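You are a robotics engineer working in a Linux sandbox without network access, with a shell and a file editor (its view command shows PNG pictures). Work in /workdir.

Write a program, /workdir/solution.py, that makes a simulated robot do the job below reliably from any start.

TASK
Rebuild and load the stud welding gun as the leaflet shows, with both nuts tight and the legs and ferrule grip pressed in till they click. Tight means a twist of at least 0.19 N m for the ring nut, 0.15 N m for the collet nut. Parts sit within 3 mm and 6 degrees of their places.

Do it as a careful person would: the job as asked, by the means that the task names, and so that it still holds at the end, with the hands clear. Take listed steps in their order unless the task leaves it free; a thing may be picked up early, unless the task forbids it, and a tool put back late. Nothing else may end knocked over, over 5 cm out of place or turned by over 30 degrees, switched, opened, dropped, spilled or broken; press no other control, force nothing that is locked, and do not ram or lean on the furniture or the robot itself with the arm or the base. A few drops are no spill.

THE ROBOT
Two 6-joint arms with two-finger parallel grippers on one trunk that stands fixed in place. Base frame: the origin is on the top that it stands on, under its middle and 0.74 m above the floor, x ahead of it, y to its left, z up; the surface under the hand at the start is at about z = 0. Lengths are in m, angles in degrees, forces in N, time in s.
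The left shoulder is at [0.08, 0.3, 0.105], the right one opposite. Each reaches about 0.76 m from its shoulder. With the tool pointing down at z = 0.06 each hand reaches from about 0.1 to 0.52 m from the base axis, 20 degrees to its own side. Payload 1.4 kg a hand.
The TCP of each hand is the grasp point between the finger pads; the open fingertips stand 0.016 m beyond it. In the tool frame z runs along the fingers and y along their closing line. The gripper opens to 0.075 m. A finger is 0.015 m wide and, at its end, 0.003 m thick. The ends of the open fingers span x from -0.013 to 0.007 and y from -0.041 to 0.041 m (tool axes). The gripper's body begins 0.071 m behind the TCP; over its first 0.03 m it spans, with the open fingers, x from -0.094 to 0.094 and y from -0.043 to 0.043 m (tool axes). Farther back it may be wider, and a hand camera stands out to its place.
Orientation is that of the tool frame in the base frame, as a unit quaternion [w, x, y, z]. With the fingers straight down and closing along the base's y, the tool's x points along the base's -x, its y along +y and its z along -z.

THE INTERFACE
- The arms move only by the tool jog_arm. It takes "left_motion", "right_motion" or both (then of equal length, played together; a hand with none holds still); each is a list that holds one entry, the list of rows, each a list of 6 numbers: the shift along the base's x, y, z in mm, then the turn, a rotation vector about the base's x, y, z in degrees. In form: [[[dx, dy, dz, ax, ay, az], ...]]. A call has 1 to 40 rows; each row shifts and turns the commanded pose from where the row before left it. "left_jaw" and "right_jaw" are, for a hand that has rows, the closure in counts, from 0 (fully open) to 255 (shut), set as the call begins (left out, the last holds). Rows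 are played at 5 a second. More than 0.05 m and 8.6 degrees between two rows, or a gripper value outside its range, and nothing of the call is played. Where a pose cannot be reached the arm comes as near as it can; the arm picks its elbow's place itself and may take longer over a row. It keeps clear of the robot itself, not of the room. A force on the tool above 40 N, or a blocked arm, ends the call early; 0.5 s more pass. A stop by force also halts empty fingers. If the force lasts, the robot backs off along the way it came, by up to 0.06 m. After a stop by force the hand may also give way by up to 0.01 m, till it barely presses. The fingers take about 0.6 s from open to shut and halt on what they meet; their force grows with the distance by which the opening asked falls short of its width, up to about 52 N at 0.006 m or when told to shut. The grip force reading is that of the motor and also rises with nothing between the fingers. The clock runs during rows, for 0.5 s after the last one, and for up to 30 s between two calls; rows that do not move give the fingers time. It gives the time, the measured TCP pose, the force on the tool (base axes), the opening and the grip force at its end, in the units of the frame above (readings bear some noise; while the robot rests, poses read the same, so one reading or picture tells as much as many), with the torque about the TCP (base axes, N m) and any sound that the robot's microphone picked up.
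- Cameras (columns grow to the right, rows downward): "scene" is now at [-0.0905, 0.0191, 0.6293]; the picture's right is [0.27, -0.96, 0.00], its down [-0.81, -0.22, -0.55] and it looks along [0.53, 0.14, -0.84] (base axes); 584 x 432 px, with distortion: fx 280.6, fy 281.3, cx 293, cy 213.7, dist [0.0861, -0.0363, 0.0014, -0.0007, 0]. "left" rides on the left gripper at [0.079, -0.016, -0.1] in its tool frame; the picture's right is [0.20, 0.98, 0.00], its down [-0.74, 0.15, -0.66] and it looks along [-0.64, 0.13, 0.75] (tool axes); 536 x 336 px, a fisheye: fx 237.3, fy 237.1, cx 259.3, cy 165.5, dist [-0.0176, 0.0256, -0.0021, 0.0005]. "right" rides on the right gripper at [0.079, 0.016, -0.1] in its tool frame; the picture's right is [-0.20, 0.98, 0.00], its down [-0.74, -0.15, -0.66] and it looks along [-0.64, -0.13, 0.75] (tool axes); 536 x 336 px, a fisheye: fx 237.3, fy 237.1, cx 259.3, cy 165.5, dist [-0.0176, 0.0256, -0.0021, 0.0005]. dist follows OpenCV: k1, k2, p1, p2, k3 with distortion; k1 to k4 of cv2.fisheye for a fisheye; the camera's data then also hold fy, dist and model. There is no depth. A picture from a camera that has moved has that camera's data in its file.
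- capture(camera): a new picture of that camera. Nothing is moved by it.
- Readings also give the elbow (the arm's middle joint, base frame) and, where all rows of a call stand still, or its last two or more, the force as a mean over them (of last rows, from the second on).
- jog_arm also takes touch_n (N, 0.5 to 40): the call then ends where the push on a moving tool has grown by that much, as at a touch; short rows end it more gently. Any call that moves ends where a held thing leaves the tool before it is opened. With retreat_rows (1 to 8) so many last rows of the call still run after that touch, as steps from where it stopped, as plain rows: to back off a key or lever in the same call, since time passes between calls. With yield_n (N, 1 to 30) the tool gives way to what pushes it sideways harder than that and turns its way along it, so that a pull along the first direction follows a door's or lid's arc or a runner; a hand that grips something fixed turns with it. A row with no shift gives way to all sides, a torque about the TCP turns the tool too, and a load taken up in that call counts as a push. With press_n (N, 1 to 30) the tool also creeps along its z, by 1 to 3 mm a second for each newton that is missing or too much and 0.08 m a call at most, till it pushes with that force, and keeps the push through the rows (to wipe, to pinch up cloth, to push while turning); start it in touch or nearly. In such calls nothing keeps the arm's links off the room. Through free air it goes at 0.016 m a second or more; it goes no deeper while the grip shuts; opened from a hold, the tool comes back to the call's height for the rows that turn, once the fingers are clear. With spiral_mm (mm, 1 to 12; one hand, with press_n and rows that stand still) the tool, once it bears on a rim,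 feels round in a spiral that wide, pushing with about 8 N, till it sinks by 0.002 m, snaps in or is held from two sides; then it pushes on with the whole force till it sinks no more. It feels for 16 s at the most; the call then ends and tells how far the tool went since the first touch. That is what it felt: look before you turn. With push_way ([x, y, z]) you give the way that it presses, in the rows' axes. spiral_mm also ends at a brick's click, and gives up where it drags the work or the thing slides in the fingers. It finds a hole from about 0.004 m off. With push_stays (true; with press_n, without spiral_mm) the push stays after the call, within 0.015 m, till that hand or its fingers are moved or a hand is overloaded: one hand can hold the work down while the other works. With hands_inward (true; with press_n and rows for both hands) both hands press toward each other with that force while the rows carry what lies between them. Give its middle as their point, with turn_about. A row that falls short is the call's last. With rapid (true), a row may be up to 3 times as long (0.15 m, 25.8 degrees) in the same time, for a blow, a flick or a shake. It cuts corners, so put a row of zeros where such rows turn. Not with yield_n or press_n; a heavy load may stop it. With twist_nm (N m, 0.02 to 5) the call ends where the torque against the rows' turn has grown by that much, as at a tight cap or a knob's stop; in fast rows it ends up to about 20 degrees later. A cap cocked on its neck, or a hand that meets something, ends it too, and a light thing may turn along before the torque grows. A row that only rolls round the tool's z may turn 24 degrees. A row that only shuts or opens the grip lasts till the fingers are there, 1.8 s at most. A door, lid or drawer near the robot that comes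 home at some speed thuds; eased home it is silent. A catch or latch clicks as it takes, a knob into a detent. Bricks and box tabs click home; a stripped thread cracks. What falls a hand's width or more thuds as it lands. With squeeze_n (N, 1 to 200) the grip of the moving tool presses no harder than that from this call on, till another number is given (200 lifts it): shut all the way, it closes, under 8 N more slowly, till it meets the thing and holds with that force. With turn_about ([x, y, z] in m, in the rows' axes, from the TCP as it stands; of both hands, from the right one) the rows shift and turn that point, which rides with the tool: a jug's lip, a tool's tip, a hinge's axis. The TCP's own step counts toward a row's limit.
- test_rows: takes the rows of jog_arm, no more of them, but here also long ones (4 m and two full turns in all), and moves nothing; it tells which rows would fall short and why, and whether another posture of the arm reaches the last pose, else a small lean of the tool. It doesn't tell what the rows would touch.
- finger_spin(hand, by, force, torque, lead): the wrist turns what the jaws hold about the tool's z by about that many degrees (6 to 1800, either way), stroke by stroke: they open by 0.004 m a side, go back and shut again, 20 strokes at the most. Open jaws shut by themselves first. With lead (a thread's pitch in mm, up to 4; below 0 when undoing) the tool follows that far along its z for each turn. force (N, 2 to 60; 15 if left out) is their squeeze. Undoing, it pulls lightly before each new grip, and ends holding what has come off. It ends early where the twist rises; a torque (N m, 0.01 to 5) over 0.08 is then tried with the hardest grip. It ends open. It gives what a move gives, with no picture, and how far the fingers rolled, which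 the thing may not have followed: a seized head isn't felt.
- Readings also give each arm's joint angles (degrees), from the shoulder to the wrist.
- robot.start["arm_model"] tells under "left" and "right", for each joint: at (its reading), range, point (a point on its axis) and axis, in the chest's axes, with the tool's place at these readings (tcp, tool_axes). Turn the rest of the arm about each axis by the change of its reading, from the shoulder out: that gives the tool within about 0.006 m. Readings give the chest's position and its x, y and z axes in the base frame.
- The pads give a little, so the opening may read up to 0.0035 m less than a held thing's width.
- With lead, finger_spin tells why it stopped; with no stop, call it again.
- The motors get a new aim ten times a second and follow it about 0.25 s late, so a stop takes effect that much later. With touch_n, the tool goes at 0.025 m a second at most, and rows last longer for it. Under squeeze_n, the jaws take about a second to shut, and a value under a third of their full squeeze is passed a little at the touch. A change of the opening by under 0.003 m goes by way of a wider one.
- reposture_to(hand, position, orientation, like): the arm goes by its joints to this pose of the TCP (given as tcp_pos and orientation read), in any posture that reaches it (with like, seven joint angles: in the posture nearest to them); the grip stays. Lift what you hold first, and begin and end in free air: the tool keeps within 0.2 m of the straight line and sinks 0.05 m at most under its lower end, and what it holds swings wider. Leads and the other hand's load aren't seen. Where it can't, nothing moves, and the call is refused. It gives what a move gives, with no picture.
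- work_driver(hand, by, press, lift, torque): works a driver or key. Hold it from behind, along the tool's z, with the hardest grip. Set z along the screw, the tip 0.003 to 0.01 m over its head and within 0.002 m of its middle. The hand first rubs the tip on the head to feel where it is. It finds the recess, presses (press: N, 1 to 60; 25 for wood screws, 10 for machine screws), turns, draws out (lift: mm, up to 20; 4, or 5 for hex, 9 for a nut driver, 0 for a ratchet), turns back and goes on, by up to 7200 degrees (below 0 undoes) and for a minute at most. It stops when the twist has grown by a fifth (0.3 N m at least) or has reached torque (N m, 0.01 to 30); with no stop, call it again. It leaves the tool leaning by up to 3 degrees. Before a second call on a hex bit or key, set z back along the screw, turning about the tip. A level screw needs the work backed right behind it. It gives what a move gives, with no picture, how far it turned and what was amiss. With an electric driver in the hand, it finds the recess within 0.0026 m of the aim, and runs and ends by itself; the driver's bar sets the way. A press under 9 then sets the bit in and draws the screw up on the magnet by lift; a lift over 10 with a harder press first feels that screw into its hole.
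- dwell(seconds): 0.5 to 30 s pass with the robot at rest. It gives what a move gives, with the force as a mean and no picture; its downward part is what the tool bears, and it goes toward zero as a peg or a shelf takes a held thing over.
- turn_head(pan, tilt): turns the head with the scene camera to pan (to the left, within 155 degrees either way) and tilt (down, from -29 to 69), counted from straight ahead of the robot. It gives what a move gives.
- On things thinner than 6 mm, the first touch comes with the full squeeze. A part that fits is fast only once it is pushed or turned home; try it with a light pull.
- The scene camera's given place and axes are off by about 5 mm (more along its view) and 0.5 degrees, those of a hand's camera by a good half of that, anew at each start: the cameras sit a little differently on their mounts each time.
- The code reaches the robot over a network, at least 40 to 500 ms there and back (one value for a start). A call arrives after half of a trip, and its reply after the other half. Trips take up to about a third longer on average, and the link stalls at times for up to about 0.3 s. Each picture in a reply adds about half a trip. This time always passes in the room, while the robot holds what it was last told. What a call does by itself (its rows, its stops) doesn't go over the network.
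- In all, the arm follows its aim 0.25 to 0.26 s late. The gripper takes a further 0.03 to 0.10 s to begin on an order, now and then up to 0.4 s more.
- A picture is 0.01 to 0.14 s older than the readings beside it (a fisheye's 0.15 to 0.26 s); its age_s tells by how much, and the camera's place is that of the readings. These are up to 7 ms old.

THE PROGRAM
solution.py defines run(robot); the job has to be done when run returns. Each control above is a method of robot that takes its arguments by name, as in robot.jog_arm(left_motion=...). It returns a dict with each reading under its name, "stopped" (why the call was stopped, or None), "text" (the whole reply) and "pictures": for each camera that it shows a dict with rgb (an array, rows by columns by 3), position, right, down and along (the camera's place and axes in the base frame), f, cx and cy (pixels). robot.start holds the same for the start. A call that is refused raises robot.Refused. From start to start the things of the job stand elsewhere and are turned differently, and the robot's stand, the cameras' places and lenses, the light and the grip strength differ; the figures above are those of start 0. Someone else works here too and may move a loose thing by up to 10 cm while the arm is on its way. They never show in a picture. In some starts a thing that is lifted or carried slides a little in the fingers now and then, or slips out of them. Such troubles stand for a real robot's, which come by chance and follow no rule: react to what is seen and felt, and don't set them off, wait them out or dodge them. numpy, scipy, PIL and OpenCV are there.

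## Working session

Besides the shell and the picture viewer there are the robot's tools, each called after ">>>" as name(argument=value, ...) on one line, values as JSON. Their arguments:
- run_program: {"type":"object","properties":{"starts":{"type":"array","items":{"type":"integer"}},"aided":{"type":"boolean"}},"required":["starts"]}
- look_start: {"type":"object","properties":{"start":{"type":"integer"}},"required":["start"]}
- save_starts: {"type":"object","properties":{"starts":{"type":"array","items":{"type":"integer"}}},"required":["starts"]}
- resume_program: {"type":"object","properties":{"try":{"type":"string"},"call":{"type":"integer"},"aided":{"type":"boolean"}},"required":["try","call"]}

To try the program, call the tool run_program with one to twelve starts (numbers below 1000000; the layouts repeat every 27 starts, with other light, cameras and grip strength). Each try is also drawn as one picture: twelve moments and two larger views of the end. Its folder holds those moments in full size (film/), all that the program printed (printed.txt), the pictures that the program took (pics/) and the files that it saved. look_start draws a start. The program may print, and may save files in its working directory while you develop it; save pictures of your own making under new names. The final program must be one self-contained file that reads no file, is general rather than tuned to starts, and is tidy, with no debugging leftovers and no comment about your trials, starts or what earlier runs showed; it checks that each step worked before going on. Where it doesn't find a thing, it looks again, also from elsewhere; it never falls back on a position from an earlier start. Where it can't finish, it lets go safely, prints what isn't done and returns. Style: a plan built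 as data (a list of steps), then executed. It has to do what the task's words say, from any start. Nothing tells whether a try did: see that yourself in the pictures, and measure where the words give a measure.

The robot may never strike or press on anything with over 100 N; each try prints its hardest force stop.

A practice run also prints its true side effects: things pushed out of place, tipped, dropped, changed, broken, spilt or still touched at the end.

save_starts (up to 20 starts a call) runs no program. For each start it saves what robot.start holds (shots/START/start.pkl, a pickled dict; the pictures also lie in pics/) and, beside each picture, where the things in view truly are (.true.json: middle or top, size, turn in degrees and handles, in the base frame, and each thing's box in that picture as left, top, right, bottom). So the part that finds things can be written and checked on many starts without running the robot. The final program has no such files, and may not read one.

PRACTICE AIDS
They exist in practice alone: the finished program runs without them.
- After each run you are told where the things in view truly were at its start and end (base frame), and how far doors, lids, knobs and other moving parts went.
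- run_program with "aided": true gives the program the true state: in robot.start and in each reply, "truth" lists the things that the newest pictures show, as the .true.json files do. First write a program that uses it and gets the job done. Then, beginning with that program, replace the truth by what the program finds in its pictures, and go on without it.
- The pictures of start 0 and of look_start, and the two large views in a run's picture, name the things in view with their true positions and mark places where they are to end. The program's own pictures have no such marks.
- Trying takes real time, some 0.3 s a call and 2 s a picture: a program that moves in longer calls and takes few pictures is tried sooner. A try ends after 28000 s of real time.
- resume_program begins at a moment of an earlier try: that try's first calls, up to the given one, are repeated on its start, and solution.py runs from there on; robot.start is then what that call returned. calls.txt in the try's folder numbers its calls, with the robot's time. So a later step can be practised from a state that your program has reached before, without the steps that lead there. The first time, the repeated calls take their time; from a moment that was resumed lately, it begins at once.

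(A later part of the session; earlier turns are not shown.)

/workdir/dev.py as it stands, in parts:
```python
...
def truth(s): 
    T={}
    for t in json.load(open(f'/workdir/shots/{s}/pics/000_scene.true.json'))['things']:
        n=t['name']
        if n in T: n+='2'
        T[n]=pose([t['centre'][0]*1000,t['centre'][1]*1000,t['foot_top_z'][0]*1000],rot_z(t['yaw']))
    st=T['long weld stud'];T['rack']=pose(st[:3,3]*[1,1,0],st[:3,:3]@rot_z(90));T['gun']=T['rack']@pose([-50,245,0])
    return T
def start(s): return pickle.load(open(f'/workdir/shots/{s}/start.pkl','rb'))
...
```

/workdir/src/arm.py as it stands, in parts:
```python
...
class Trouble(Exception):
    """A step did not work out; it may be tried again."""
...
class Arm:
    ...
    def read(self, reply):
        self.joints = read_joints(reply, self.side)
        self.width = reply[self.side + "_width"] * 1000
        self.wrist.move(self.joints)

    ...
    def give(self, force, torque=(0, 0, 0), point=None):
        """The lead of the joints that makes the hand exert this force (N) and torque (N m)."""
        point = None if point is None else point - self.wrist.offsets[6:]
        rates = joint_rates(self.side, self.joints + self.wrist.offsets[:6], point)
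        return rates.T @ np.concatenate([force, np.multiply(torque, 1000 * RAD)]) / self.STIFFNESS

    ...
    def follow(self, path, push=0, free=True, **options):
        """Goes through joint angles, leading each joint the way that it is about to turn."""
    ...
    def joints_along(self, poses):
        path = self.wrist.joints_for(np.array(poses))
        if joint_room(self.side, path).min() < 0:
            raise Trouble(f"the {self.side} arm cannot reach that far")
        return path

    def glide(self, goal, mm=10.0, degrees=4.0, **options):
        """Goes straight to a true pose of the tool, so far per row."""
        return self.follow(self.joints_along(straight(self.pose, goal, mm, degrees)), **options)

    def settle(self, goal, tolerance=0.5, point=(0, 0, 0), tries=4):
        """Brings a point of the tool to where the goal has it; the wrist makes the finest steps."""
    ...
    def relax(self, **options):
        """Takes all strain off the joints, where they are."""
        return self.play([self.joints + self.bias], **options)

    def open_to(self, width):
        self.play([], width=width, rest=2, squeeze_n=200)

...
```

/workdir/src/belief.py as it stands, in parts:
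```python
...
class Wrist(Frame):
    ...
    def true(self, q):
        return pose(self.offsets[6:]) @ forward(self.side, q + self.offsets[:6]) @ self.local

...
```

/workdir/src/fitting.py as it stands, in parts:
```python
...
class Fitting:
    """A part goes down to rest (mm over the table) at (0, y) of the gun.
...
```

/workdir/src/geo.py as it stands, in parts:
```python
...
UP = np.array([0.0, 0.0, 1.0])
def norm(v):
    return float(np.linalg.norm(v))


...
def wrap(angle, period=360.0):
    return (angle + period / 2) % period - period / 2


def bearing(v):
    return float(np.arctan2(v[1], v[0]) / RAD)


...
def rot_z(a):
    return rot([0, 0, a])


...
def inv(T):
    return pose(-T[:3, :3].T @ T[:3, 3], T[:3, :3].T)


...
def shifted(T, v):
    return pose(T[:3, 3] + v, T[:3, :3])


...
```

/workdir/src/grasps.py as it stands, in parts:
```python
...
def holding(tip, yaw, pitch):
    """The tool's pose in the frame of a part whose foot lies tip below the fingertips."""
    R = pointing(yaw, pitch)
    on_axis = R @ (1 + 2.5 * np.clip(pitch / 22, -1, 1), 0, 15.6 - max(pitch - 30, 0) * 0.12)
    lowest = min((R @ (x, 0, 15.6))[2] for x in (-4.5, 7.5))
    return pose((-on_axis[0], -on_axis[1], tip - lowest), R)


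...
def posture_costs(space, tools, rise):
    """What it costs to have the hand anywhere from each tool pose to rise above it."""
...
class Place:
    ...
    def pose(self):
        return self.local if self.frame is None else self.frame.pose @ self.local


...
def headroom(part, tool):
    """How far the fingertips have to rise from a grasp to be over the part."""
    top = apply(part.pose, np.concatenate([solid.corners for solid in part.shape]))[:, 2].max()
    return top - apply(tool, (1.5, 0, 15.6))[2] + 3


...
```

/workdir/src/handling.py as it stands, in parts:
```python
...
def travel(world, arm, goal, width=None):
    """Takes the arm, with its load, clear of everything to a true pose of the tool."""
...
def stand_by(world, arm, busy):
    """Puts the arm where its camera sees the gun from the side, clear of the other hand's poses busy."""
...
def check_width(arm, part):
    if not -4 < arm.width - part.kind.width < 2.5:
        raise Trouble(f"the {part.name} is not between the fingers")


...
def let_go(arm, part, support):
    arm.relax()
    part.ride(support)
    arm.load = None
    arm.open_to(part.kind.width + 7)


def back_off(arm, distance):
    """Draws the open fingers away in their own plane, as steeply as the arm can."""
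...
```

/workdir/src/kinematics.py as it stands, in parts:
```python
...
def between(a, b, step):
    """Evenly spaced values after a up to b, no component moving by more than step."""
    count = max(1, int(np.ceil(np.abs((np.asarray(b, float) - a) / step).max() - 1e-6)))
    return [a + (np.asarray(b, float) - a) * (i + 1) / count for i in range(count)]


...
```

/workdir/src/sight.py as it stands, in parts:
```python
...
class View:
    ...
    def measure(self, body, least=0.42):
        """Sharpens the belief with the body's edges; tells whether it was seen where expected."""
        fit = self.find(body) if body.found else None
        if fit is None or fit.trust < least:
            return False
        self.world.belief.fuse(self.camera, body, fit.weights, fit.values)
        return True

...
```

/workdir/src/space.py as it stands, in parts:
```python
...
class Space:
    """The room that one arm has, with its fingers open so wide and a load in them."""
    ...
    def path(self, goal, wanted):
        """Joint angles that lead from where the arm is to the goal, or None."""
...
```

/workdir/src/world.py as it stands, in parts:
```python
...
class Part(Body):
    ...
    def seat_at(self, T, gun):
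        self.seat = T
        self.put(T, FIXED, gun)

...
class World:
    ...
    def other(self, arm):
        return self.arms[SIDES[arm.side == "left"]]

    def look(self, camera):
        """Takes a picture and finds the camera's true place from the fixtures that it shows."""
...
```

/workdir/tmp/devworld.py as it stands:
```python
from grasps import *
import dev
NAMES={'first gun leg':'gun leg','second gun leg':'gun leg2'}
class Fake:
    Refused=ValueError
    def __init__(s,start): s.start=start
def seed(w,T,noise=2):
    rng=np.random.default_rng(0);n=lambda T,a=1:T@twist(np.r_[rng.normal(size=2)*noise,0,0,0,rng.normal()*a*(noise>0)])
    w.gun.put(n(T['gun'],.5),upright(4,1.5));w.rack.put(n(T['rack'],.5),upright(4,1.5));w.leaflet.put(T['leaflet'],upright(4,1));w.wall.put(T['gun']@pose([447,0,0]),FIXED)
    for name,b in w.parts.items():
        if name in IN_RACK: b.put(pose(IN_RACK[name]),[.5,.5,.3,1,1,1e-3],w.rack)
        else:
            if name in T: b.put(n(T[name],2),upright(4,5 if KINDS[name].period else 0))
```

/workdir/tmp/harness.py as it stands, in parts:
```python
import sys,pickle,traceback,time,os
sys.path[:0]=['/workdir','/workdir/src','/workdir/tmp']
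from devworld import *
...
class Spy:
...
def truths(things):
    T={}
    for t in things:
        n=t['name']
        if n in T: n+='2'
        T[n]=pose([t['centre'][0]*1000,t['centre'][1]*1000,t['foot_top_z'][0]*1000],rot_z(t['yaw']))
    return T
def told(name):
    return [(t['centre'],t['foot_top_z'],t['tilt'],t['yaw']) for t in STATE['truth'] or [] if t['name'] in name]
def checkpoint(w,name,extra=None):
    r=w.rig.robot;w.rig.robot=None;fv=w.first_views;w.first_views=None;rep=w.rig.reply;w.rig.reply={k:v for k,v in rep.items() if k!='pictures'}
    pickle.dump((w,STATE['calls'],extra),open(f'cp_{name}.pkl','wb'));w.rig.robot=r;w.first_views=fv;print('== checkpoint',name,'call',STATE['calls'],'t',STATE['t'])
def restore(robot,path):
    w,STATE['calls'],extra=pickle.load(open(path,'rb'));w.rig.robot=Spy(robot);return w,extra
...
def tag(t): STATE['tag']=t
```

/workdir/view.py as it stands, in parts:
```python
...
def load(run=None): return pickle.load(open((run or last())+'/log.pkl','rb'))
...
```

```bash
cd /workdir; cat > src/screwing.py <<'E'
from fitting import *

# ---------------------------------------------------------------- tightening a nut


@dataclass
class Tightening:
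    """A nut is screwed down to rest (mm over the table), till it bears a twist (N m) well above needed."""
    name: str
    rest: float
    pitch: float
    needed: float

    def do(self, world):
        Strokes(world, world.parts[self.name], self).run()


class Strokes:
    """Turns a nut clockwise about the gun's axis, with a new grip for each stroke."""

    YAWS = np.arange(-270, 271, 6)
    PUSH = 2.5

    def __init__(self, world, nut, tightening):
        self.world, self.nut, self.tightening = world, nut, tightening
        self.arm, self.slant, self.first, self.last = self.widest_stroke()
        self.yaw, self.turned, self.start = self.first, 0.0, nut.seat[2, 3]

    def widest_stroke(self):
        found = []
        for arm in self.world.arms.values():
            space = Space(self.world, arm, self.nut.kind.width + 10, ignore=[self.nut], alone=True)
            for slant in range(0, 41, 5):
                tools = np.array([self.tool(yaw, slant, self.tightening.rest) for yaw in self.YAWS])
                free = np.isfinite(posture_costs(space, tools, 6))
                ends = np.flatnonzero(np.diff(np.concatenate([[0], free, [0]]))).reshape(-1, 2)
                away = norm(arm.pose[:3, 3] - self.nut.position)
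                found += [(min(6 * (b - a), 220) - slant - away / 8, arm, slant, self.YAWS[b - 1], self.YAWS[a])
                          for a, b in ends if b - a > 5]
        if not found:
            raise Trouble(f"no arm has room to turn the {self.nut.name}")
        return max(found, key=lambda stroke: stroke[0])[1:]

    def height(self, turned):
        return max(self.start - turned / 360 * self.tightening.pitch, self.tightening.rest)

    def tool(self, yaw, slant, height):
        return self.world.gun.pose @ pose(height * UP) @ holding(self.nut.kind.tips[0], yaw, slant)

    def arc(self, to, step):
        """Joint angles that swing the hand round the axis from its present yaw."""
        return self.arm.joints_along([self.tool(yaw, self.slant, self.height(self.turned + max(self.yaw - yaw, 0)))
                                      for yaw in between(self.yaw, to, step)])

    def read_yaw(self):
        yaw = bearing(np.cross((inv(self.world.gun.pose) @ self.arm.pose)[:3, 1], UP))
        return self.yaw + wrap(yaw - self.yaw)

    def turn(self, to, step, **options):
        """Turns the gripped nut; tells whether it went without a stop."""
        push = self.arm.give(-self.PUSH * UP, point=self.nut.position)
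        done = self.arm.follow(self.arc(to, step), push=push, free=False, **options)
        before, self.yaw = self.yaw, (self.yaw + to) / 2
        self.yaw = self.read_yaw()
        self.turned += before - self.yaw
        return done

    def grip(self):
        self.world.look(self.arm.side)
        self.arm.settle(self.tool(self.yaw, self.slant, self.height(self.turned)), 1.0, tries=2)
        self.arm.grip(200)
        check_width(self.arm, self.nut)

    def release(self):
        self.arm.relax()
        self.arm.open_to(self.nut.kind.width + 10)

    def regrip(self):
        self.release()
        if not self.arm.follow(self.arc(self.first, 7.5)):
            raise Trouble(f"the hand was stopped beside the {self.nut.name}")
        self.yaw = self.first
        self.grip()

    def wrench(self):
        """Leads the hand by a few degrees at a time, which bounds the twist; tells whether the nut is tight."""
        for nudge in range(14):
            if self.yaw < self.last + 6:
                self.regrip()
            self.turn(self.yaw - 5, 2.5, rest=2)
            twist_read = self.world.rig.reply[self.arm.side + "_ft_torque"][2]
            print("   nudge", round(self.turned), twist_read)
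            if twist_read > 2 * self.tightening.needed + 0.05:
                return True
            if nudge > 4 and twist_read < 0.15:
                break
        return False

    def run(self):
        world, arm, nut, tightening = self.world, self.arm, self.nut, self.tightening
        busy = [self.tool(yaw, self.slant, self.start) for yaw in np.linspace(self.first, self.last, 7)]
        stand_by(world, world.other(arm), busy)
        clear = max(headroom(nut, busy[0]) + 8, 20)
        travel(world, arm, shifted(busy[0], clear * UP), nut.kind.width + 10)
        world.look(arm.side)
        arm.glide(busy[0], 4)
        self.grip()
        expected = (self.start - tightening.rest) / tightening.pitch * 360
        while self.turned < 2 * expected:
            if self.yaw < self.last + 12:
                self.regrip()
            stopped = not self.turn(self.last, 6, twist_nm=tightening.needed)
            print("   stroke", arm.side, self.slant, self.first, self.last, round(self.turned), stopped)
            if stopped and self.wrench():
                break
        else:
            raise Trouble(f"the {nut.name} does not get tight")
        self.release()
        back_off(arm, 25)
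        nut.seat_at(pose(tightening.rest * UP), world.gun)
E
cat > src/plan.py <<'E'
from screwing import *

PISTON_, COLLET_, STUD_, PLATE_, GRIP_ = "gun piston", "stud collet", "long weld stud", "foot plate", "ferrule grip"
LEGS_ = ("first gun leg", "second gun leg")
PLAN = [
    Fitting("plunge spring", 90, {125: ()}, drop=24),
    Fitting("gun piston", 112, {125: ()}),
    Fitting("ring nut", 119.7, {170: [PISTON_], 159: [PISTON_], 125: ()}),
    Tightening("ring nut", 115, 1.6, 0.19),
    Fitting("dust bellows", 131, {170: [PISTON_], 159: [PISTON_]}),
    Fitting("stud collet", 154, {170: [PISTON_]}),
    Fitting("collet nut", 161.3, {192: [COLLET_], 179: [COLLET_], 170: [COLLET_]}),
    Tightening("collet nut", 158, 1.1, 0.15),
    Fitting("long weld stud", 173, {192: [COLLET_]}),
    Fitting("first gun leg", 90, {114: ()}, y=LEG_SPAN, click=True),
    Fitting("second gun leg", 90, {114: ()}, y=-LEG_SPAN, click=True),
    Fitting("foot plate", 194, {223: LEGS_, 208: LEGS_}, yaw=90),
    Fitting("ferrule grip", 194.5, {223: [STUD_], 213: [PLATE_], 205: [PLATE_]}, click=True),
    Fitting("ceramic ferrule", 205, {223: [STUD_], 214.5: [GRIP_]}, drop=3),
]
E
sed -i 's/^from grasps import \*/from plan import */' tmp/devworld.py
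cat > tmp/alltruth.py <<'E'
from dev import *
out={}
for s in range(40):
    T=out.setdefault(s%27,{})
    for k,v in truth(s).items(): T.setdefault(k,v)
    for cam in ('left','right'):
        for t in json.load(open(f'/workdir/shots/{s}/pics/000_{cam}.true.json'))['things']:
            T.setdefault(t['name'],pose([t['centre'][0]*1000,t['centre'][1]*1000,t['foot_top_z'][0]*1000],rot_z(t['yaw'])))
print({s:15-len(T) for s,T in out.items() if len(T)<15});pickle.dump(out,open('/workdir/tmp/layouts.pkl','wb'))
E
./py tmp/alltruth.py
cat > solution.py <<'E'
import sys
sys.path[:0]=['/workdir/tmp']
from harness import *
def layout(robot):
    T=truths(robot.start['truth']);L=pickle.load(open('/workdir/tmp/layouts.pkl','rb'))
    return min(L.values(),key=lambda l:sum(norm(l[k][:2,3]-T[k][:2,3]) for k in T if k in l and 'leg' not in k))
@guarded
def run(robot):
    w=World(Spy(robot));seed(w,layout(robot))
    for v in w.first_views.values():
        for b in (w.gun,w.rack): v.measure(b)
    for i,step in enumerate(PLAN):
        tag(step.name);print('>>',step.name,'t',STATE['t'],'call',STATE['calls'])
        step.do(w);w.look('scene');print('  told',[t for t in told([step.name.replace('first ','').replace('second ','')])])
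        checkpoint(w,str(i))
E
```

```text
{15: 1}
```

>>> run_program(starts=[14], aided=true)

```text
start 14: the program ran to its end; ended at 416 s after 222 calls; force stops 0; side effects: none; picture: runs/022_start14/film.png
truly, at the start (base frame, m): plunge spring middle [0.152, 0.125, 0.011], turned 104.0 degrees; gun piston middle [0.226, 0.306, 0.029], turned -44.0 degrees; dust bellows middle [0.328, 0.258, 0.011], turned -129.0 degrees; stud collet middle [0.329, -0.117, 0.019], turned -42.0 degrees; long weld stud middle [0.38, -0.145, 0.029], turned -90.0 degrees; foot plate middle [0.232, -0.088, 0.006], turned -7.0 degrees; ceramic ferrule middle [0.185, -0.023, 0.008], turned -165.0 degrees; ring nut middle [0.24, 0.252, 0.008], turned -91.0 degrees; collet nut middle [0.232, 0.466, 0.008], turned 163.0 degrees; gun leg middle [0.38, -0.195, 0.063], turned -90.0 degrees; gun leg middle [0.38, -0.245, 0.063], turned -90.0 degrees; ferrule grip middle [0.3, -0.347, 0.01], turned -8.0 degrees; leaflet middle [0.556, 0.392, 0.133], turned -75.0 degrees
truly, at the end (base frame, m): gun piston middle [0.33, 0.1, 0.141], turned -90.0 degrees; dust bellows middle [0.329, 0.1, 0.142], turned -169.0 degrees; stud collet middle [0.33, 0.1, 0.173], turned -29.0 degrees; long weld stud middle [0.38, -0.145, 0.029], turned -90.0 degrees; foot plate middle [0.232, -0.088, 0.006], turned -7.0 degrees; ceramic ferrule middle [0.185, -0.023, 0.008], turned -165.0 degrees; ring nut middle [0.33, 0.1, 0.123], turned -147.0 degrees; collet nut middle [0.422, 0.32, 0.013], turned 55.0 degrees; gun leg middle [0.38, -0.195, 0.063], turned -90.0 degrees; gun leg middle [0.38, -0.245, 0.063], turned -90.0 degrees; ferrule grip middle [0.3, -0.347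, 0.01], turned -8.0 degrees; leaflet middle [0.556, 0.392, 0.133], turned -75.0 degrees
 stopped in row 40 (left hand): the torque grew by the amount asked; the commanded pose is now the measured one {}
   stroke left 0 90 -150 716 True
   nudge 720 0.11
   nudge 724 0.06
   nudge 728 0.04
   nudge 732 0.13
   nudge 736 0.0
   nudge 741 0.12
   stroke left 0 90 -150 955 False
  ! 145 pictures stopped in row 20 (left hand): the torque grew by the amount asked; the commanded pose is now the measured one {}
   stroke left 0 90 -150 1070 True
   nudge 1074 0.3
   nudge 1076 0.3
   nudge 1079 0.36
   nudge 1082 0.38
   nudge 1084 0.42
   nudge 1085 0.66
  told [([0.33, 0.1, 0.123], [0.115, 0.131], 0, -147.0)]
== checkpoint 3 call 155 t 304.4
>> dust bellows t 304.4 call 155
   hover height 183.0 [-2.18  1.3   0.    0.52  0.36 -0.15]
   hover height 173.4 [ 0.54  0.55  0.   -0.07  0.11 -0.02]
   lined height 173.2 [-0.45 -0.1   0.   -0.16  0.27  0.12]
   gate 170 0 height 165.3 [-1.08 -0.32  0.   -0.3   0.02  0.04]
   gate 159 0 height 152.3 [ 0.27  0.7   0.   -0.19 -0.05 -0.14]
   down height 130.7 [ 0.27 -1.38  0.   -0.37 -0.14  0.06]
  told [([0.33, 0.1, 0.142], [0.131, 0.152], 0, -169.0)]
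== checkpoint 4 call 183 t 351.5
>> stud collet t 351.5 call 183
   hover height 185.1 [ 0.51 -0.44  0.    0.1  -0.56  0.25]
   hover height 173.4 [-1.24  0.13  0.    0.1   0.83  0.07]
   lined height 174.4 [ 0.61  0.04  0.   -0.03 -0.15  0.07]
   gate 170 0 height 165.3 [-0.22 -0.14  0.   -0.03 -0.13 -0.07]
   down height 152.8 [-0.65 -0.14  0.    0.04  0.31 -0.1 ]
  told [([0.33, 0.1, 0.173], [0.154, 0.192], 0, -29.0)]
== checkpoint 5 call 211 t 392.5
>> collet nut t 392.5 call 211
  ! 222 pictures stopped in row 10 (left hand): the held thing left the tool; the commanded pose is now the measured one {}
Traceback (most recent call last):
  File "/workdir/tmp/harness.py", line 55, in run
    try: f(robot)
         ~^^^^^^^
  File "solution.py", line 14, in run
    step.do(w);w.look('scene');print('  told',[t for t in told([step.name.replace('first ','').replace('second ','')])])
    ~~~~~~~^^^
  File "/workdir/src/fitting.py", line 34, in do
    Insertion(world, part, self).run()
    ~~~~~~~~~~~~~~~~~~~~~~~~~~~~~~~~^^
  File "/workdir/src/fitting.py", line 112, in run
    travel(world, arm, self.tool(fitting.entry + 12))
    ~~~~~~^^^^^^^^^^^^^^^^^^^^^^^^^^^^^^^^^^^^^^^^^^^
  File "/workdir/src/handling.py", line 19, in travel
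    raise Trouble(f"the {arm.side} arm was stopped on its way")
arm.Trouble: the left arm was stopped on its way

real 269 s cpu 12 s
```

```bash
cd /workdir; head -50 runs/022_start14/printed.txt | cut -c1-200; tail -14 runs/022_start14/calls.txt | cut -c1-220; ./py tmp/show.py 022 -t | tail -12; ./py tmp/show.py 022 $(./py tmp/show.py 022 -t | tail -6 | cut -d' ' -f1)
```

```text
>> plunge spring t 0 call 0
   hover height 137.7 [-1.35 -2.29  0.    0.21  0.18 -0.1 ]
   hover height 126.6 [ 1.15  0.8   0.    1.02 -0.6   0.35]
   lined height 128.4 [-1.01 -0.42  0.   -0.11 -0.04 -0.02]
   gate 125 0 height 118.4 [ 0.61  0.51  0.    0.11 -0.13  0.  ]
   down height 113.7 [ 0.59  0.59  0.    0.06 -0.14 -0.04]
  told [([0.329, 0.1, 0.101], [0.09, 0.112], 0, 97.0)]
== checkpoint 0 call 26 t 43.0
>> gun piston t 43.0 call 26
   hover height 134.7 [-0.12  0.81  0.   -0.65  0.34 -0.34]
   hover height 126.0 [-1.49 -1.45  0.   -3.09  0.4   0.48]
   lined height 128.0 [ 0.48 -0.57  0.   -0.23 -0.03 -0.44]
   gate 125 0 height 124.3 [-0.1  -0.58  0.    0.4  -0.45 -0.33]
   stuck height 124.3 [ 0.19  0.18  0.    1.96 -0.4   2.43]
   gate 125 1 height 119.7 [-0.14 -0.01  0.    0.14 -0.11 -0.11]
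   down height 110.9 [-0.36 -0.27  0.   -0.05  0.18  0.03]
  told [([0.33, 0.1, 0.141], [0.112, 0.17], 0, -90.0)]
== checkpoint 1 call 61 t 93.2
>> ring nut t 93.2 call 61
   hover height 179.7 [-1.07 -0.72  0.    0.06  0.27  0.1 ]
   hover height 173.4 [-0.01 -0.54  0.   -0.34  0.13  0.04]
   lined height 172.8 [-0.15  0.04  0.   -0.29  0.14  0.03]
   gate 170 0 height 163.7 [-0.91  0.88  0.   -0.15  0.06  0.03]
   gate 159 0 height 152.6 [ 0.22  0.29  0.   -0.31  0.   -0.13]
   gate 125 0 height 119.7 [ 0.24  0.53  0.   -0.22 -0.06 -0.1 ]
   down height 118.7 [-0.2   0.11  0.   -0.14  0.09 -0.04]
  told [([0.33, 0.1, 0.128], [0.12, 0.136], 0, -147.0)]
== checkpoint 2 call 88 t 135.7
>> ring nut t 135.7 call 88
  ! 95 pictures stopped in row 6 (left hand): the torque grew by the amount asked; the commanded pose is now the measured one {}
   stroke left 0 90 -150 25 True
   nudge 28 0.07
   nudge 32 0.03
   nudge 36 0.07
   nudge 39 0.07
   nudge 43 0.06
   nudge 47 0.06
  ! 102 pictures stopped in row 5 (left hand): the torque grew by the amount asked; the commanded pose is now the measured one {}
   stroke left 0 90 -150 68 True
   nudge 72 0.03
   nudge 76 0.08
   nudge 80 0.08
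   nudge 84 0.07
   nudge 89 0.07
   nudge 93 0.07
   stroke left 0 90 -150 240 False
   stroke left 0 90 -150 480 False
  ! 124 pictures stopped in row 40 (left hand): the torque grew by the amount asked; the commanded pose is now the measured one {}
   stroke left 0 90 -150 716 True
   nudge 720 0.11
209 390.5 s jog_arm
210 392.5 s jog_arm
211 392.9 s capture
212 395.4 s jog_arm
213 402.2 s jog_arm
214 402.6 s capture
215 404.6 s jog_arm
216 406.6 s jog_arm
217 406.9 s capture
218 408.4 s jog_arm
219 410.2 s jog_arm
220 412.5 s jog_arm
221 412.8 s capture
222 415.9 s jog_arm
47 left stud collet 186 finger:0.48 body:0.84 rack:0.45 collet:0.71
48 left stud collet 188 finger:0.46 body:0.84 rack:0.46 collet:0.70
49 left stud collet 190 finger:0.46 body:0.82 rack:0.47 collet:0.62
50 left stud collet 196 finger:0.29 body:0.83 rack:0.44 collet:0.70
51 left stud collet 198 finger:0.31 body:0.78 rack:0.55 collet:0.78 piston:0.58
52 right stud collet 199 finger:0.77 rack:0.77 body:0.75 collet:0.78 piston:0.71
53 left stud collet 201 finger:0.31 body:0.75 rack:0.54 collet:0.74 piston:0.55
54 right stud collet 202 finger:0.77 rack:0.67 body:0.75 collet:0.78 piston:0.71
55 scene stud collet 211 body:0.73
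56 left collet nut 214 finger:0.62 nut:0.71
57 left collet nut 217 finger:0.56 nut:0.68
58 left collet nut 221 finger:0.49 nut:0.67
```

View /workdir/tmp/a.png

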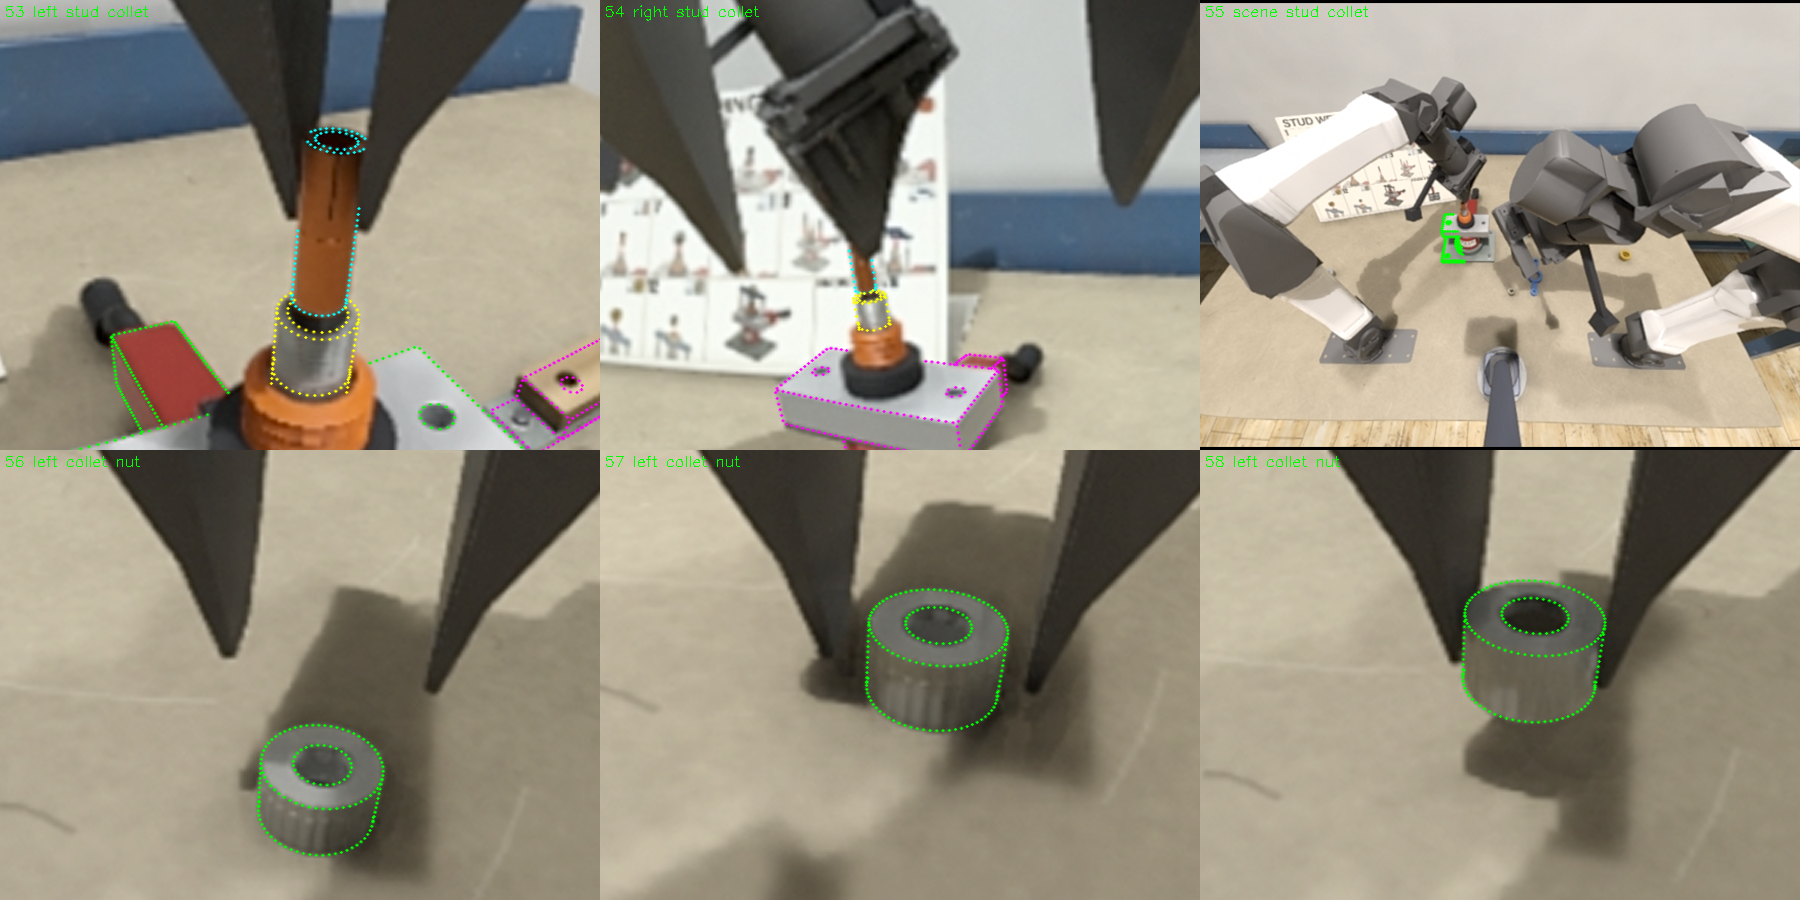

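```bash
cd /workdir; python3 - <<'E'
p='/workdir/src/screwing.py';s=open(p).read()
s=s.replace("if nudge > 4 and twist_read < 0.15:","if nudge > 0 and twist_read < 0.15:")
s=s.replace("twist_nm=tightening.needed)","twist_nm=tightening.needed + 0.1)")
open(p,'w').write(s)
E
cat > solution.py <<'E'
import sys
sys.path[:0]=['/workdir/tmp']
from harness import *
@guarded
def run(robot):
    w,_=restore(robot,'/workdir/runs/022_start14/cp_5.pkl')
    for i,step in list(enumerate(PLAN))[6:]:
        tag(step.name);print('>>',step.name,'t',STATE['t'],'call',STATE['calls'])
        step.do(w);w.look('scene');print('  told',[t for t in told([step.name.replace('first ','').replace('second ','')])])
        checkpoint(w,str(i))
E
```

```text
(no output)
```

>>> resume_program(try="022_start14", call=211, aided=true)

```text
start 14: the program ran to its end; ended at 365 s after 2 calls; force stops 0; side effects: none; picture: runs/023_start14/film.png
truly, at the start (base frame, m): plunge spring middle [0.152, 0.125, 0.011], turned 104.0 degrees; gun piston middle [0.226, 0.306, 0.029], turned -44.0 degrees; dust bellows middle [0.328, 0.258, 0.011], turned -129.0 degrees; stud collet middle [0.329, -0.117, 0.019], turned -42.0 degrees; long weld stud middle [0.38, -0.145, 0.029], turned -90.0 degrees; foot plate middle [0.232, -0.088, 0.006], turned -7.0 degrees; ceramic ferrule middle [0.185, -0.023, 0.008], turned -165.0 degrees; ring nut middle [0.24, 0.252, 0.008], turned -91.0 degrees; collet nut middle [0.232, 0.466, 0.008], turned 163.0 degrees; gun leg middle [0.38, -0.195, 0.063], turned -90.0 degrees; gun leg middle [0.38, -0.245, 0.063], turned -90.0 degrees; ferrule grip middle [0.3, -0.347, 0.01], turned -8.0 degrees; leaflet middle [0.556, 0.392, 0.133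], turned -75.0 degrees
truly, at the end (base frame, m): gun piston middle [0.33, 0.1, 0.141], turned -90.0 degrees; dust bellows middle [0.328, 0.258, 0.011], turned -129.0 degrees; stud collet middle [0.329, -0.117, 0.019], turned -42.0 degrees; long weld stud middle [0.38, -0.145, 0.029], turned -90.0 degrees; foot plate middle [0.232, -0.088, 0.006], turned -7.0 degrees; ceramic ferrule middle [0.185, -0.023, 0.008], turned -165.0 degrees; ring nut middle [0.33, 0.1, 0.126], turned 93.0 degrees; collet nut middle [0.232, 0.466, 0.008], turned 163.0 degrees; gun leg middle [0.38, -0.195, 0.063], turned -90.0 degrees; gun leg middle [0.38, -0.245, 0.063], turned -90.0 degrees; ferrule grip middle [0.3, -0.347, 0.01], turned -8.0 degrees; leaflet middle [0.556, 0.392, 0.133], turned -75.0 degrees
>> collet nut t 0 call 211
  ! 213 pictures  {'left hand out of reach, approached as far as the arm can': 'row 7 (row 7: joint 6 at its end (1 is at the shoulder); short by 0.001 m and 4.0 degrees)'}
Traceback (most recent call last):
  File "/workdir/tmp/harness.py", line 55, in run
    try: f(robot)
         ~^^^^^^^
  File "solution.py", line 9, in run
    step.do(w);w.look('scene');print('  told',[t for t in told([step.name.replace('first ','').replace('second ','')])])
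    ~~~~~~~^^^
  File "/workdir/src/fitting.py", line 33, in do
    take(world, part, move)
    ~~~~^^^^^^^^^^^^^^^^^^^
  File "/workdir/src/handling.py", line 106, in take
    travel(world, arm, over(clear + APPROACH), part.kind.width + 12)
    ~~~~~~^^^^^^^^^^^^^^^^^^^^^^^^^^^^^^^^^^^^^^^^^^^^^^^^^^^^^^^^^^
  File "/workdir/src/handling.py", line 19, in travel
    raise Trouble(f"the {arm.side} arm was stopped on its way")
arm.Trouble: the left arm was stopped on its way

real 3 s cpu 1 s
```

```bash
cd /workdir; cat > solution.py <<'E'
import sys
sys.path[:0]=['/workdir/tmp']
from harness import *
def layout(robot):
    T=truths(robot.start['truth']);L=pickle.load(open('/workdir/tmp/layouts.pkl','rb'))
    return min(L.values(),key=lambda l:sum(norm(l[k][:2,3]-T[k][:2,3]) for k in T if k in l and 'leg' not in k))
@guarded
def run(robot):
    w=World(Spy(robot));seed(w,layout(robot))
    for v in w.first_views.values():
        for b in (w.gun,w.rack): v.measure(b)
    for i,step in enumerate(PLAN):
        tag(step.name);print('>>',step.name,'t',STATE['t'],'call',STATE['calls'])
        try: step.do(w)
        except Trouble as e:
            print('TROUBLE',e)
            for arm in w.arms.values():
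                w.look(arm.side)
                if arm.load is not None:
                    p=arm.load;let_go(arm,p,None);p.found=False;back_off(arm,30)
        w.look('scene');print('  told',[t for t in told([step.name.replace('first ','').replace('second ','')])])
E
```

```text
(no output)
```

>>> run_program(starts=[1,6,16], aided=true)

```text
start 1: the program ran to its end; ended at 721 s after 415 calls; force stops 0; side effects: none; picture: runs/024_start1/film.png
truly, at the start (base frame, m): plunge spring middle [0.352, 0.196, 0.011], turned -159.0 degrees; gun piston middle [0.43, 0.287, 0.029], turned -28.0 degrees; dust bellows middle [0.241, 0.336, 0.011], turned 68.0 degrees; stud collet middle [0.418, 0.124, 0.019], turned 62.0 degrees; long weld stud middle [0.38, -0.245, 0.029], turned -90.0 degrees; foot plate middle [0.155, -0.067, 0.006], turned -107.0 degrees; ceramic ferrule middle [0.522, -0.233, 0.008], turned 116.0 degrees; ring nut middle [0.158, 0.154, 0.008], turned 108.0 degrees; collet nut middle [0.224, 0.183, 0.008], turned -36.0 degrees; gun leg middle [0.38, -0.295, 0.063], turned -90.0 degrees; gun leg middle [0.38, -0.345, 0.063], turned -90.0 degrees; ferrule grip middle [0.293, -0.1, 0.01], turned -161.0 degrees; leaflet middle [0.606, 0.314, 0.133], turned -76.0 degrees
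truly, at the end (base frame, m): gun piston middle [0.33, 0.0, 0.141], turned -90.0 degrees; dust bellows middle [0.239, 0.337, 0.011], turned 68.0 degrees; stud collet middle [0.33, 0.0, 0.173], turned 56.0 degrees; long weld stud middle [0.33, 0.0, 0.198], turned -7.0 degrees; foot plate middle [0.154, -0.065, 0.006], turned -111.0 degrees; ceramic ferrule middle [0.137, -0.091, 0.017], turned 160.0 degrees; ring nut middle [0.33, 0.0, 0.128], turned 61.0 degrees; collet nut middle [0.33, 0.0, 0.166], turned -51.0 degrees; gun leg middle [0.33, 0.046, 0.149], turned -70.0 degrees; gun leg middle [0.38, -0.345, 0.063], turned -90.0 degrees; ferrule grip middle [0.118, -0.111, 0.014], turned 142.0 degrees
  0.   -0.03  0.71  0.28]
   lined height 118.0 [ 0.19  0.09  0.   -0.35 -0.26 -0.02]
   gate 114 0 height 105.2 [ 0.07  0.27  0.   -0.28  0.24  0.24]
  ! 283 pictures  {'heard': 'snap'}
   down height 90.1 [ 0.5  -0.08  0.   -0.03  0.08  0.12]
TROUBLE the first gun leg did not click
  told [([0.33, 0.046, 0.149], [0.09, 0.208], 0, -70.0), ([0.38, -0.345, 0.063], [0.004, 0.122], 0, -90.0)]
>> second gun leg t 501.1 call 294
  ! 295 pictures  {'left hand out of reach, approached as far as the arm can': 'row 4 (row 4: the arm would meet the other arm; short by 0.003 m and 0.0 degrees)'}
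TROUBLE the left arm was stopped on its way
  told [([0.33, 0.046, 0.149], [0.09, 0.208], 0, -70.0), ([0.38, -0.345, 0.063], [0.004, 0.122], 0, -90.0)]
>> foot plate t 503.5 call 298
TROUBLE the left arm cannot reach that far
  told [([0.154, -0.064, 0.006], [0.0, 0.011], 0, -113.0)]
>> ferrule grip t 534.0 call 319
   hover height 234.1 [-0.3   0.7   0.    1.08 -1.01 -0.01]
   hover height 222.4 [ 0.18  1.49  0.    0.9  -0.67 -0.1 ]
   lined height 227.5 [-0.09 -0.04  0.   -0.04  0.31 -0.1 ]
   gate 223 0 height 217.4 [-0.82  0.2   0.    0.23 -0.07 -0.14]
   gate 213 0 height 212.8 [-1.14 -2.46  0.   -1.09  0.07  0.42]
   stuck height 212.1 [-0.02 -2.14  0.   -1.72  0.53  0.34]
   gate 213 1 height 210.3 [ 1.71 -0.05  0.   -0.23 -0.19  0.16]
   gate 205 0 height 203.4 [ 0.04  0.26  0.   -0.32 -0.1  -0.1 ]
   stuck height 203.0 [ 0.9   0.05  0.   -0.25 -0.09  0.08]
   gate 205 1 height 201.0 [-0.17 -0.05  0.   -0.33 -0.03  0.06]
   down height 188.9 [ 0.99  5.12  0.    1.64 -0.06  0.33]
TROUBLE the ferrule grip did not click
  ! 369 pictures  {'heard': 'thud'}
  told [([0.118, -0.111, 0.014], [-0.008, 0.035], 73, 142.0)]
>> ceramic ferrule t 635.7 call 371
   hover height 226.8 [ 1.77 -1.54  0.    1.05 -0.54  0.19]
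   hover height 225.8 [ 0.54 -2.65  0.   -0.02  0.09  0.2 ]
   lined height 227.5 [-1.22  0.06  0.    0.32  0.6  -0.22]
   gate 223 0 height 221.5 [-1.98 -3.14  0.   -0.87  0.48 -0.07]
   stuck height 221.4 [-2.81 -2.55  0.   -0.93  0.52 -0.02]
   gate 223 1 height 220.9 [-0.73 -3.47  0.   -0.49  0.25  0.19]
   gate 214.5 0 height 212.7 [ 1.66  1.22  0.   -0.43  0.22  0.4 ]
   stuck height 212.1 [2.87 2.61 0.   0.16 0.06 0.08]
   gate 214.5 1 height 210.9 [ 0.2   0.35  0.   -0.33  0.1  -0.07]
   down height 208.5 [-0.27 -0.44  0.   -0.08  0.15 -0.06]
  ! 413 pictures  {'heard': 'thud'}
  told [([0.137, -0.091, 0.017], [0.009, 0.025], 1, 160.0)]
real 466 s cpu 21 s

start 6: the program ran to its end; ended at 64 s after 54 calls; force stops 0; side effects: none; picture: runs/024_start6/film.png
truly, at the start (base frame, m): plunge spring middle [0.35, 0.269, 0.011], turned 132.0 degrees; gun piston middle [0.306, 0.285, 0.029], turned -148.0 degrees; dust bellows middle [0.191, 0.169, 0.011], turned -109.0 degrees; stud collet middle [0.248, -0.117, 0.019], turned -8.0 degrees; long weld stud middle [0.38, -0.145, 0.029], turned -90.0 degrees; foot plate middle [0.476, -0.176, 0.006], turned -127.0 degrees; ceramic ferrule middle [0.331, -0.252, 0.008], turned 65.0 degrees; ring nut middle [0.171, 0.037, 0.008], turned 31.0 degrees; collet nut middle [0.254, 0.239, 0.008], turned 78.0 degrees; gun leg middle [0.38, -0.195, 0.063], turned -90.0 degrees; gun leg middle [0.38, -0.245, 0.063], turned -90.0 degrees; ferrule grip middle [0.257, -0.071, 0.01], turned -126.0 degrees; leaflet middle [0.61, 0.311, 0.133], turned -98.0 degrees
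truly, at the end (base frame, m): gun piston middle [0.33, 0.1, 0.119], turned 180.0 degrees; dust bellows middle [0.191, 0.169, 0.011], turned -109.0 degrees; stud collet middle [0.248, -0.117, 0.019], turned -8.0 degrees; long weld stud middle [0.38, -0.145, 0.029], turned -90.0 degrees; foot plate middle [0.476, -0.176, 0.006], turned -127.0 degrees; ceramic ferrule middle [0.331, -0.252, 0.008], turned 65.0 degrees; ring nut middle [0.171, 0.037, 0.008], turned 31.0 degrees; collet nut middle [0.254, 0.239, 0.008], turned 78.0 degrees; gun leg middle [0.38, -0.195, 0.063], turned -90.0 degrees; gun leg middle [0.38, -0.245, 0.063], turned -90.0 degrees; ferrule grip middle [0.257, -0.071, 0.01], turned -126.0 degrees
>> plunge spring t 0 call 0
TROUBLE the plunge spring cannot be brought to its place as it is held
  told [([0.352, 0.268, 0.011], [0.0, 0.022], 0, 132.0)]
>> gun piston t 24.8 call 19
   hover height 129.7 [ 0.12 -1.12  0.   -0.86 -1.08  1.03]
   hover height 126.2 [-0.53 -0.5   0.   -0.2  -0.23  0.91]
   lined height 128.3 [-0.   -0.03  0.    0.15 -0.06  0.35]
   gate 125 0 height 124.9 [0.36 0.54 0.   0.38 0.48 0.09]
   stuck height 124.9 [0.23 0.71 0.   0.44 0.37 0.21]
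   gate 125 1 height 122.4 [-1.05 -0.49  0.    0.36  0.38  0.19]
   down height 107.9 [-0.6  -0.39  0.   -0.34 -0.1   0.04]
  told [([0.33, 0.1, 0.119], [0.09, 0.148], 0, 180.0)]
>> ring nut t 59.1 call 50
  ! 51 pictures  {'left hand out of reach, approached as far as the arm can': 'row 15 (row 15: the arm would meet the other arm; short by 0.003 m and 1.0 degrees)'}
TROUBLE the left arm was stopped on its way
  told [([0.171, 0.037, 0.008], [0.0, 0.016], 0, 31.0)]
>> ring nut t 63.3 call 54
Traceback (most recent call last):
  File "/workdir/tmp/harness.py", line 55, in run
    try: f(robot)
         ~^^^^^^^
  File "solution.py", line 14, in run
    try: step.do(w)
         ~~~~~~~^^^
  File "/workdir/src/screwing.py", line 15, in do
    Strokes(world, world.parts[self.name], self).run()
    ~~~~~~~^^^^^^^^^^^^^^^^^^^^^^^^^^^^^^^^^^^^^
  File "/workdir/src/screwing.py", line 27, in __init__
    self.yaw, self.turned, self.start = self.first, 0.0, nut.seat[2, 3]
                                                         ~~~~~~~~^^^^^^
TypeError: 'NoneType' object is not subscriptable

real 49 s cpu 5 s

start 16: the program ran to its end; ended at 26 s after 14 calls; force stops 0; side effects: none; picture: runs/024_start16/film.png
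truly, at the start (base frame, m): plunge spring middle [0.228, 0.234, 0.011], turned 93.0 degrees; gun piston middle [0.068, -0.144, 0.029], turned -18.0 degrees; dust bellows middle [0.365, -0.066, 0.011], turned 15.0 degrees; stud collet middle [0.343, -0.248, 0.019], turned -88.0 degrees; long weld stud middle [0.33, -0.395, 0.029], turned -90.0 degrees; foot plate middle [0.06, -0.472, 0.006], turned 49.0 degrees; ceramic ferrule middle [0.124, -0.224, 0.008], turned 75.0 degrees; ring nut middle [0.292, -0.008, 0.008], turned -87.0 degrees; collet nut middle [0.156, -0.146, 0.008], turned 90.0 degrees; gun leg middle [0.33, -0.445, 0.063], turned -90.0 degrees; gun leg middle [0.33, -0.495, 0.063], turned -90.0 degrees; ferrule grip middle [0.392, -0.553, 0.01], turned -39.0 degrees; leaflet middle [0.518, 0.097, 0.133], turned -91.0 degrees
truly, at the end (base frame, m): plunge spring middle [0.228, 0.234, 0.011], turned 93.0 degrees; gun piston middle [0.068, -0.144, 0.029], turned -18.0 degrees; dust bellows middle [0.365, -0.066, 0.011], turned 15.0 degrees; stud collet middle [0.343, -0.248, 0.019], turned -88.0 degrees; long weld stud middle [0.33, -0.395, 0.029], turned -90.0 degrees; foot plate middle [0.06, -0.472, 0.006], turned 49.0 degrees; ceramic ferrule middle [0.124, -0.224, 0.008], turned 75.0 degrees; ring nut middle [0.292, -0.008, 0.008], turned -87.0 degrees; collet nut middle [0.156, -0.146, 0.008], turned 90.0 degrees; gun leg middle [0.33, -0.445, 0.063], turned -90.0 degrees; gun leg middle [0.33, -0.495, 0.063], turned -90.0 degrees; ferrule grip middle [0.392, -0.553, 0.01], turned -39.0 degrees; leaflet middle [0.518, 0.097, 0.133], turned -91.0 degrees
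>> plunge spring t 0 call 0
  ! 3 pictures  {'right hand out of reach, approached as far as the arm can': 'row 16 (row 16: the arm would meet the other arm; short by 0.015 m and 2.0 degrees)'}
TROUBLE the right arm was stopped on its way
  told [([0.228, 0.234, 0.011], [0.0, 0.022], 0, 93.0)]
>> gun piston t 20.8 call 6
  ! 7 pictures  {'left hand out of reach, approached as far as the arm can': 'row 1 (row 1: the arm would meet the other arm; short by 0.008 m and 2.0 degrees)'}
TROUBLE the left arm was stopped on its way
  told [([0.068, -0.144, 0.029], [0.0, 0.058], 0, -18.0)]
>> ring nut t 23.3 call 10
  ! 11 pictures  {'left hand out of reach, approached as far as the arm can': 'row 1 (row 1: the arm would meet the other arm; short by 0.01 m and 2.0 degrees)'}
TROUBLE the left arm was stopped on its way
  told [([0.292, -0.008, 0.008], [0.0, 0.016], 0, -87.0)]
>> ring nut t 25.5 call 14
Traceback (most recent call last):
  File "/workdir/tmp/harness.py", line 55, in run
    try: f(robot)
         ~^^^^^^^
  File "solution.py", line 14, in run
    try: step.do(w)
         ~~~~~~~^^^
  File "/workdir/src/screwing.py", line 15, in do
    Strokes(world, world.parts[self.name], self).run()
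    ~~~~~~~^^^^^^^^^^^^^^^^^^^^^^^^^^^^^^^^^^^^^
  File "/workdir/src/screwing.py", line 27, in __init__
    self.yaw, self.turned, self.start = self.first, 0.0, nut.seat[2, 3]
                                                         ~~~~~~~~^^^^^^
TypeError: 'NoneType' object is not subscriptable

real 20 s cpu 5 s
```

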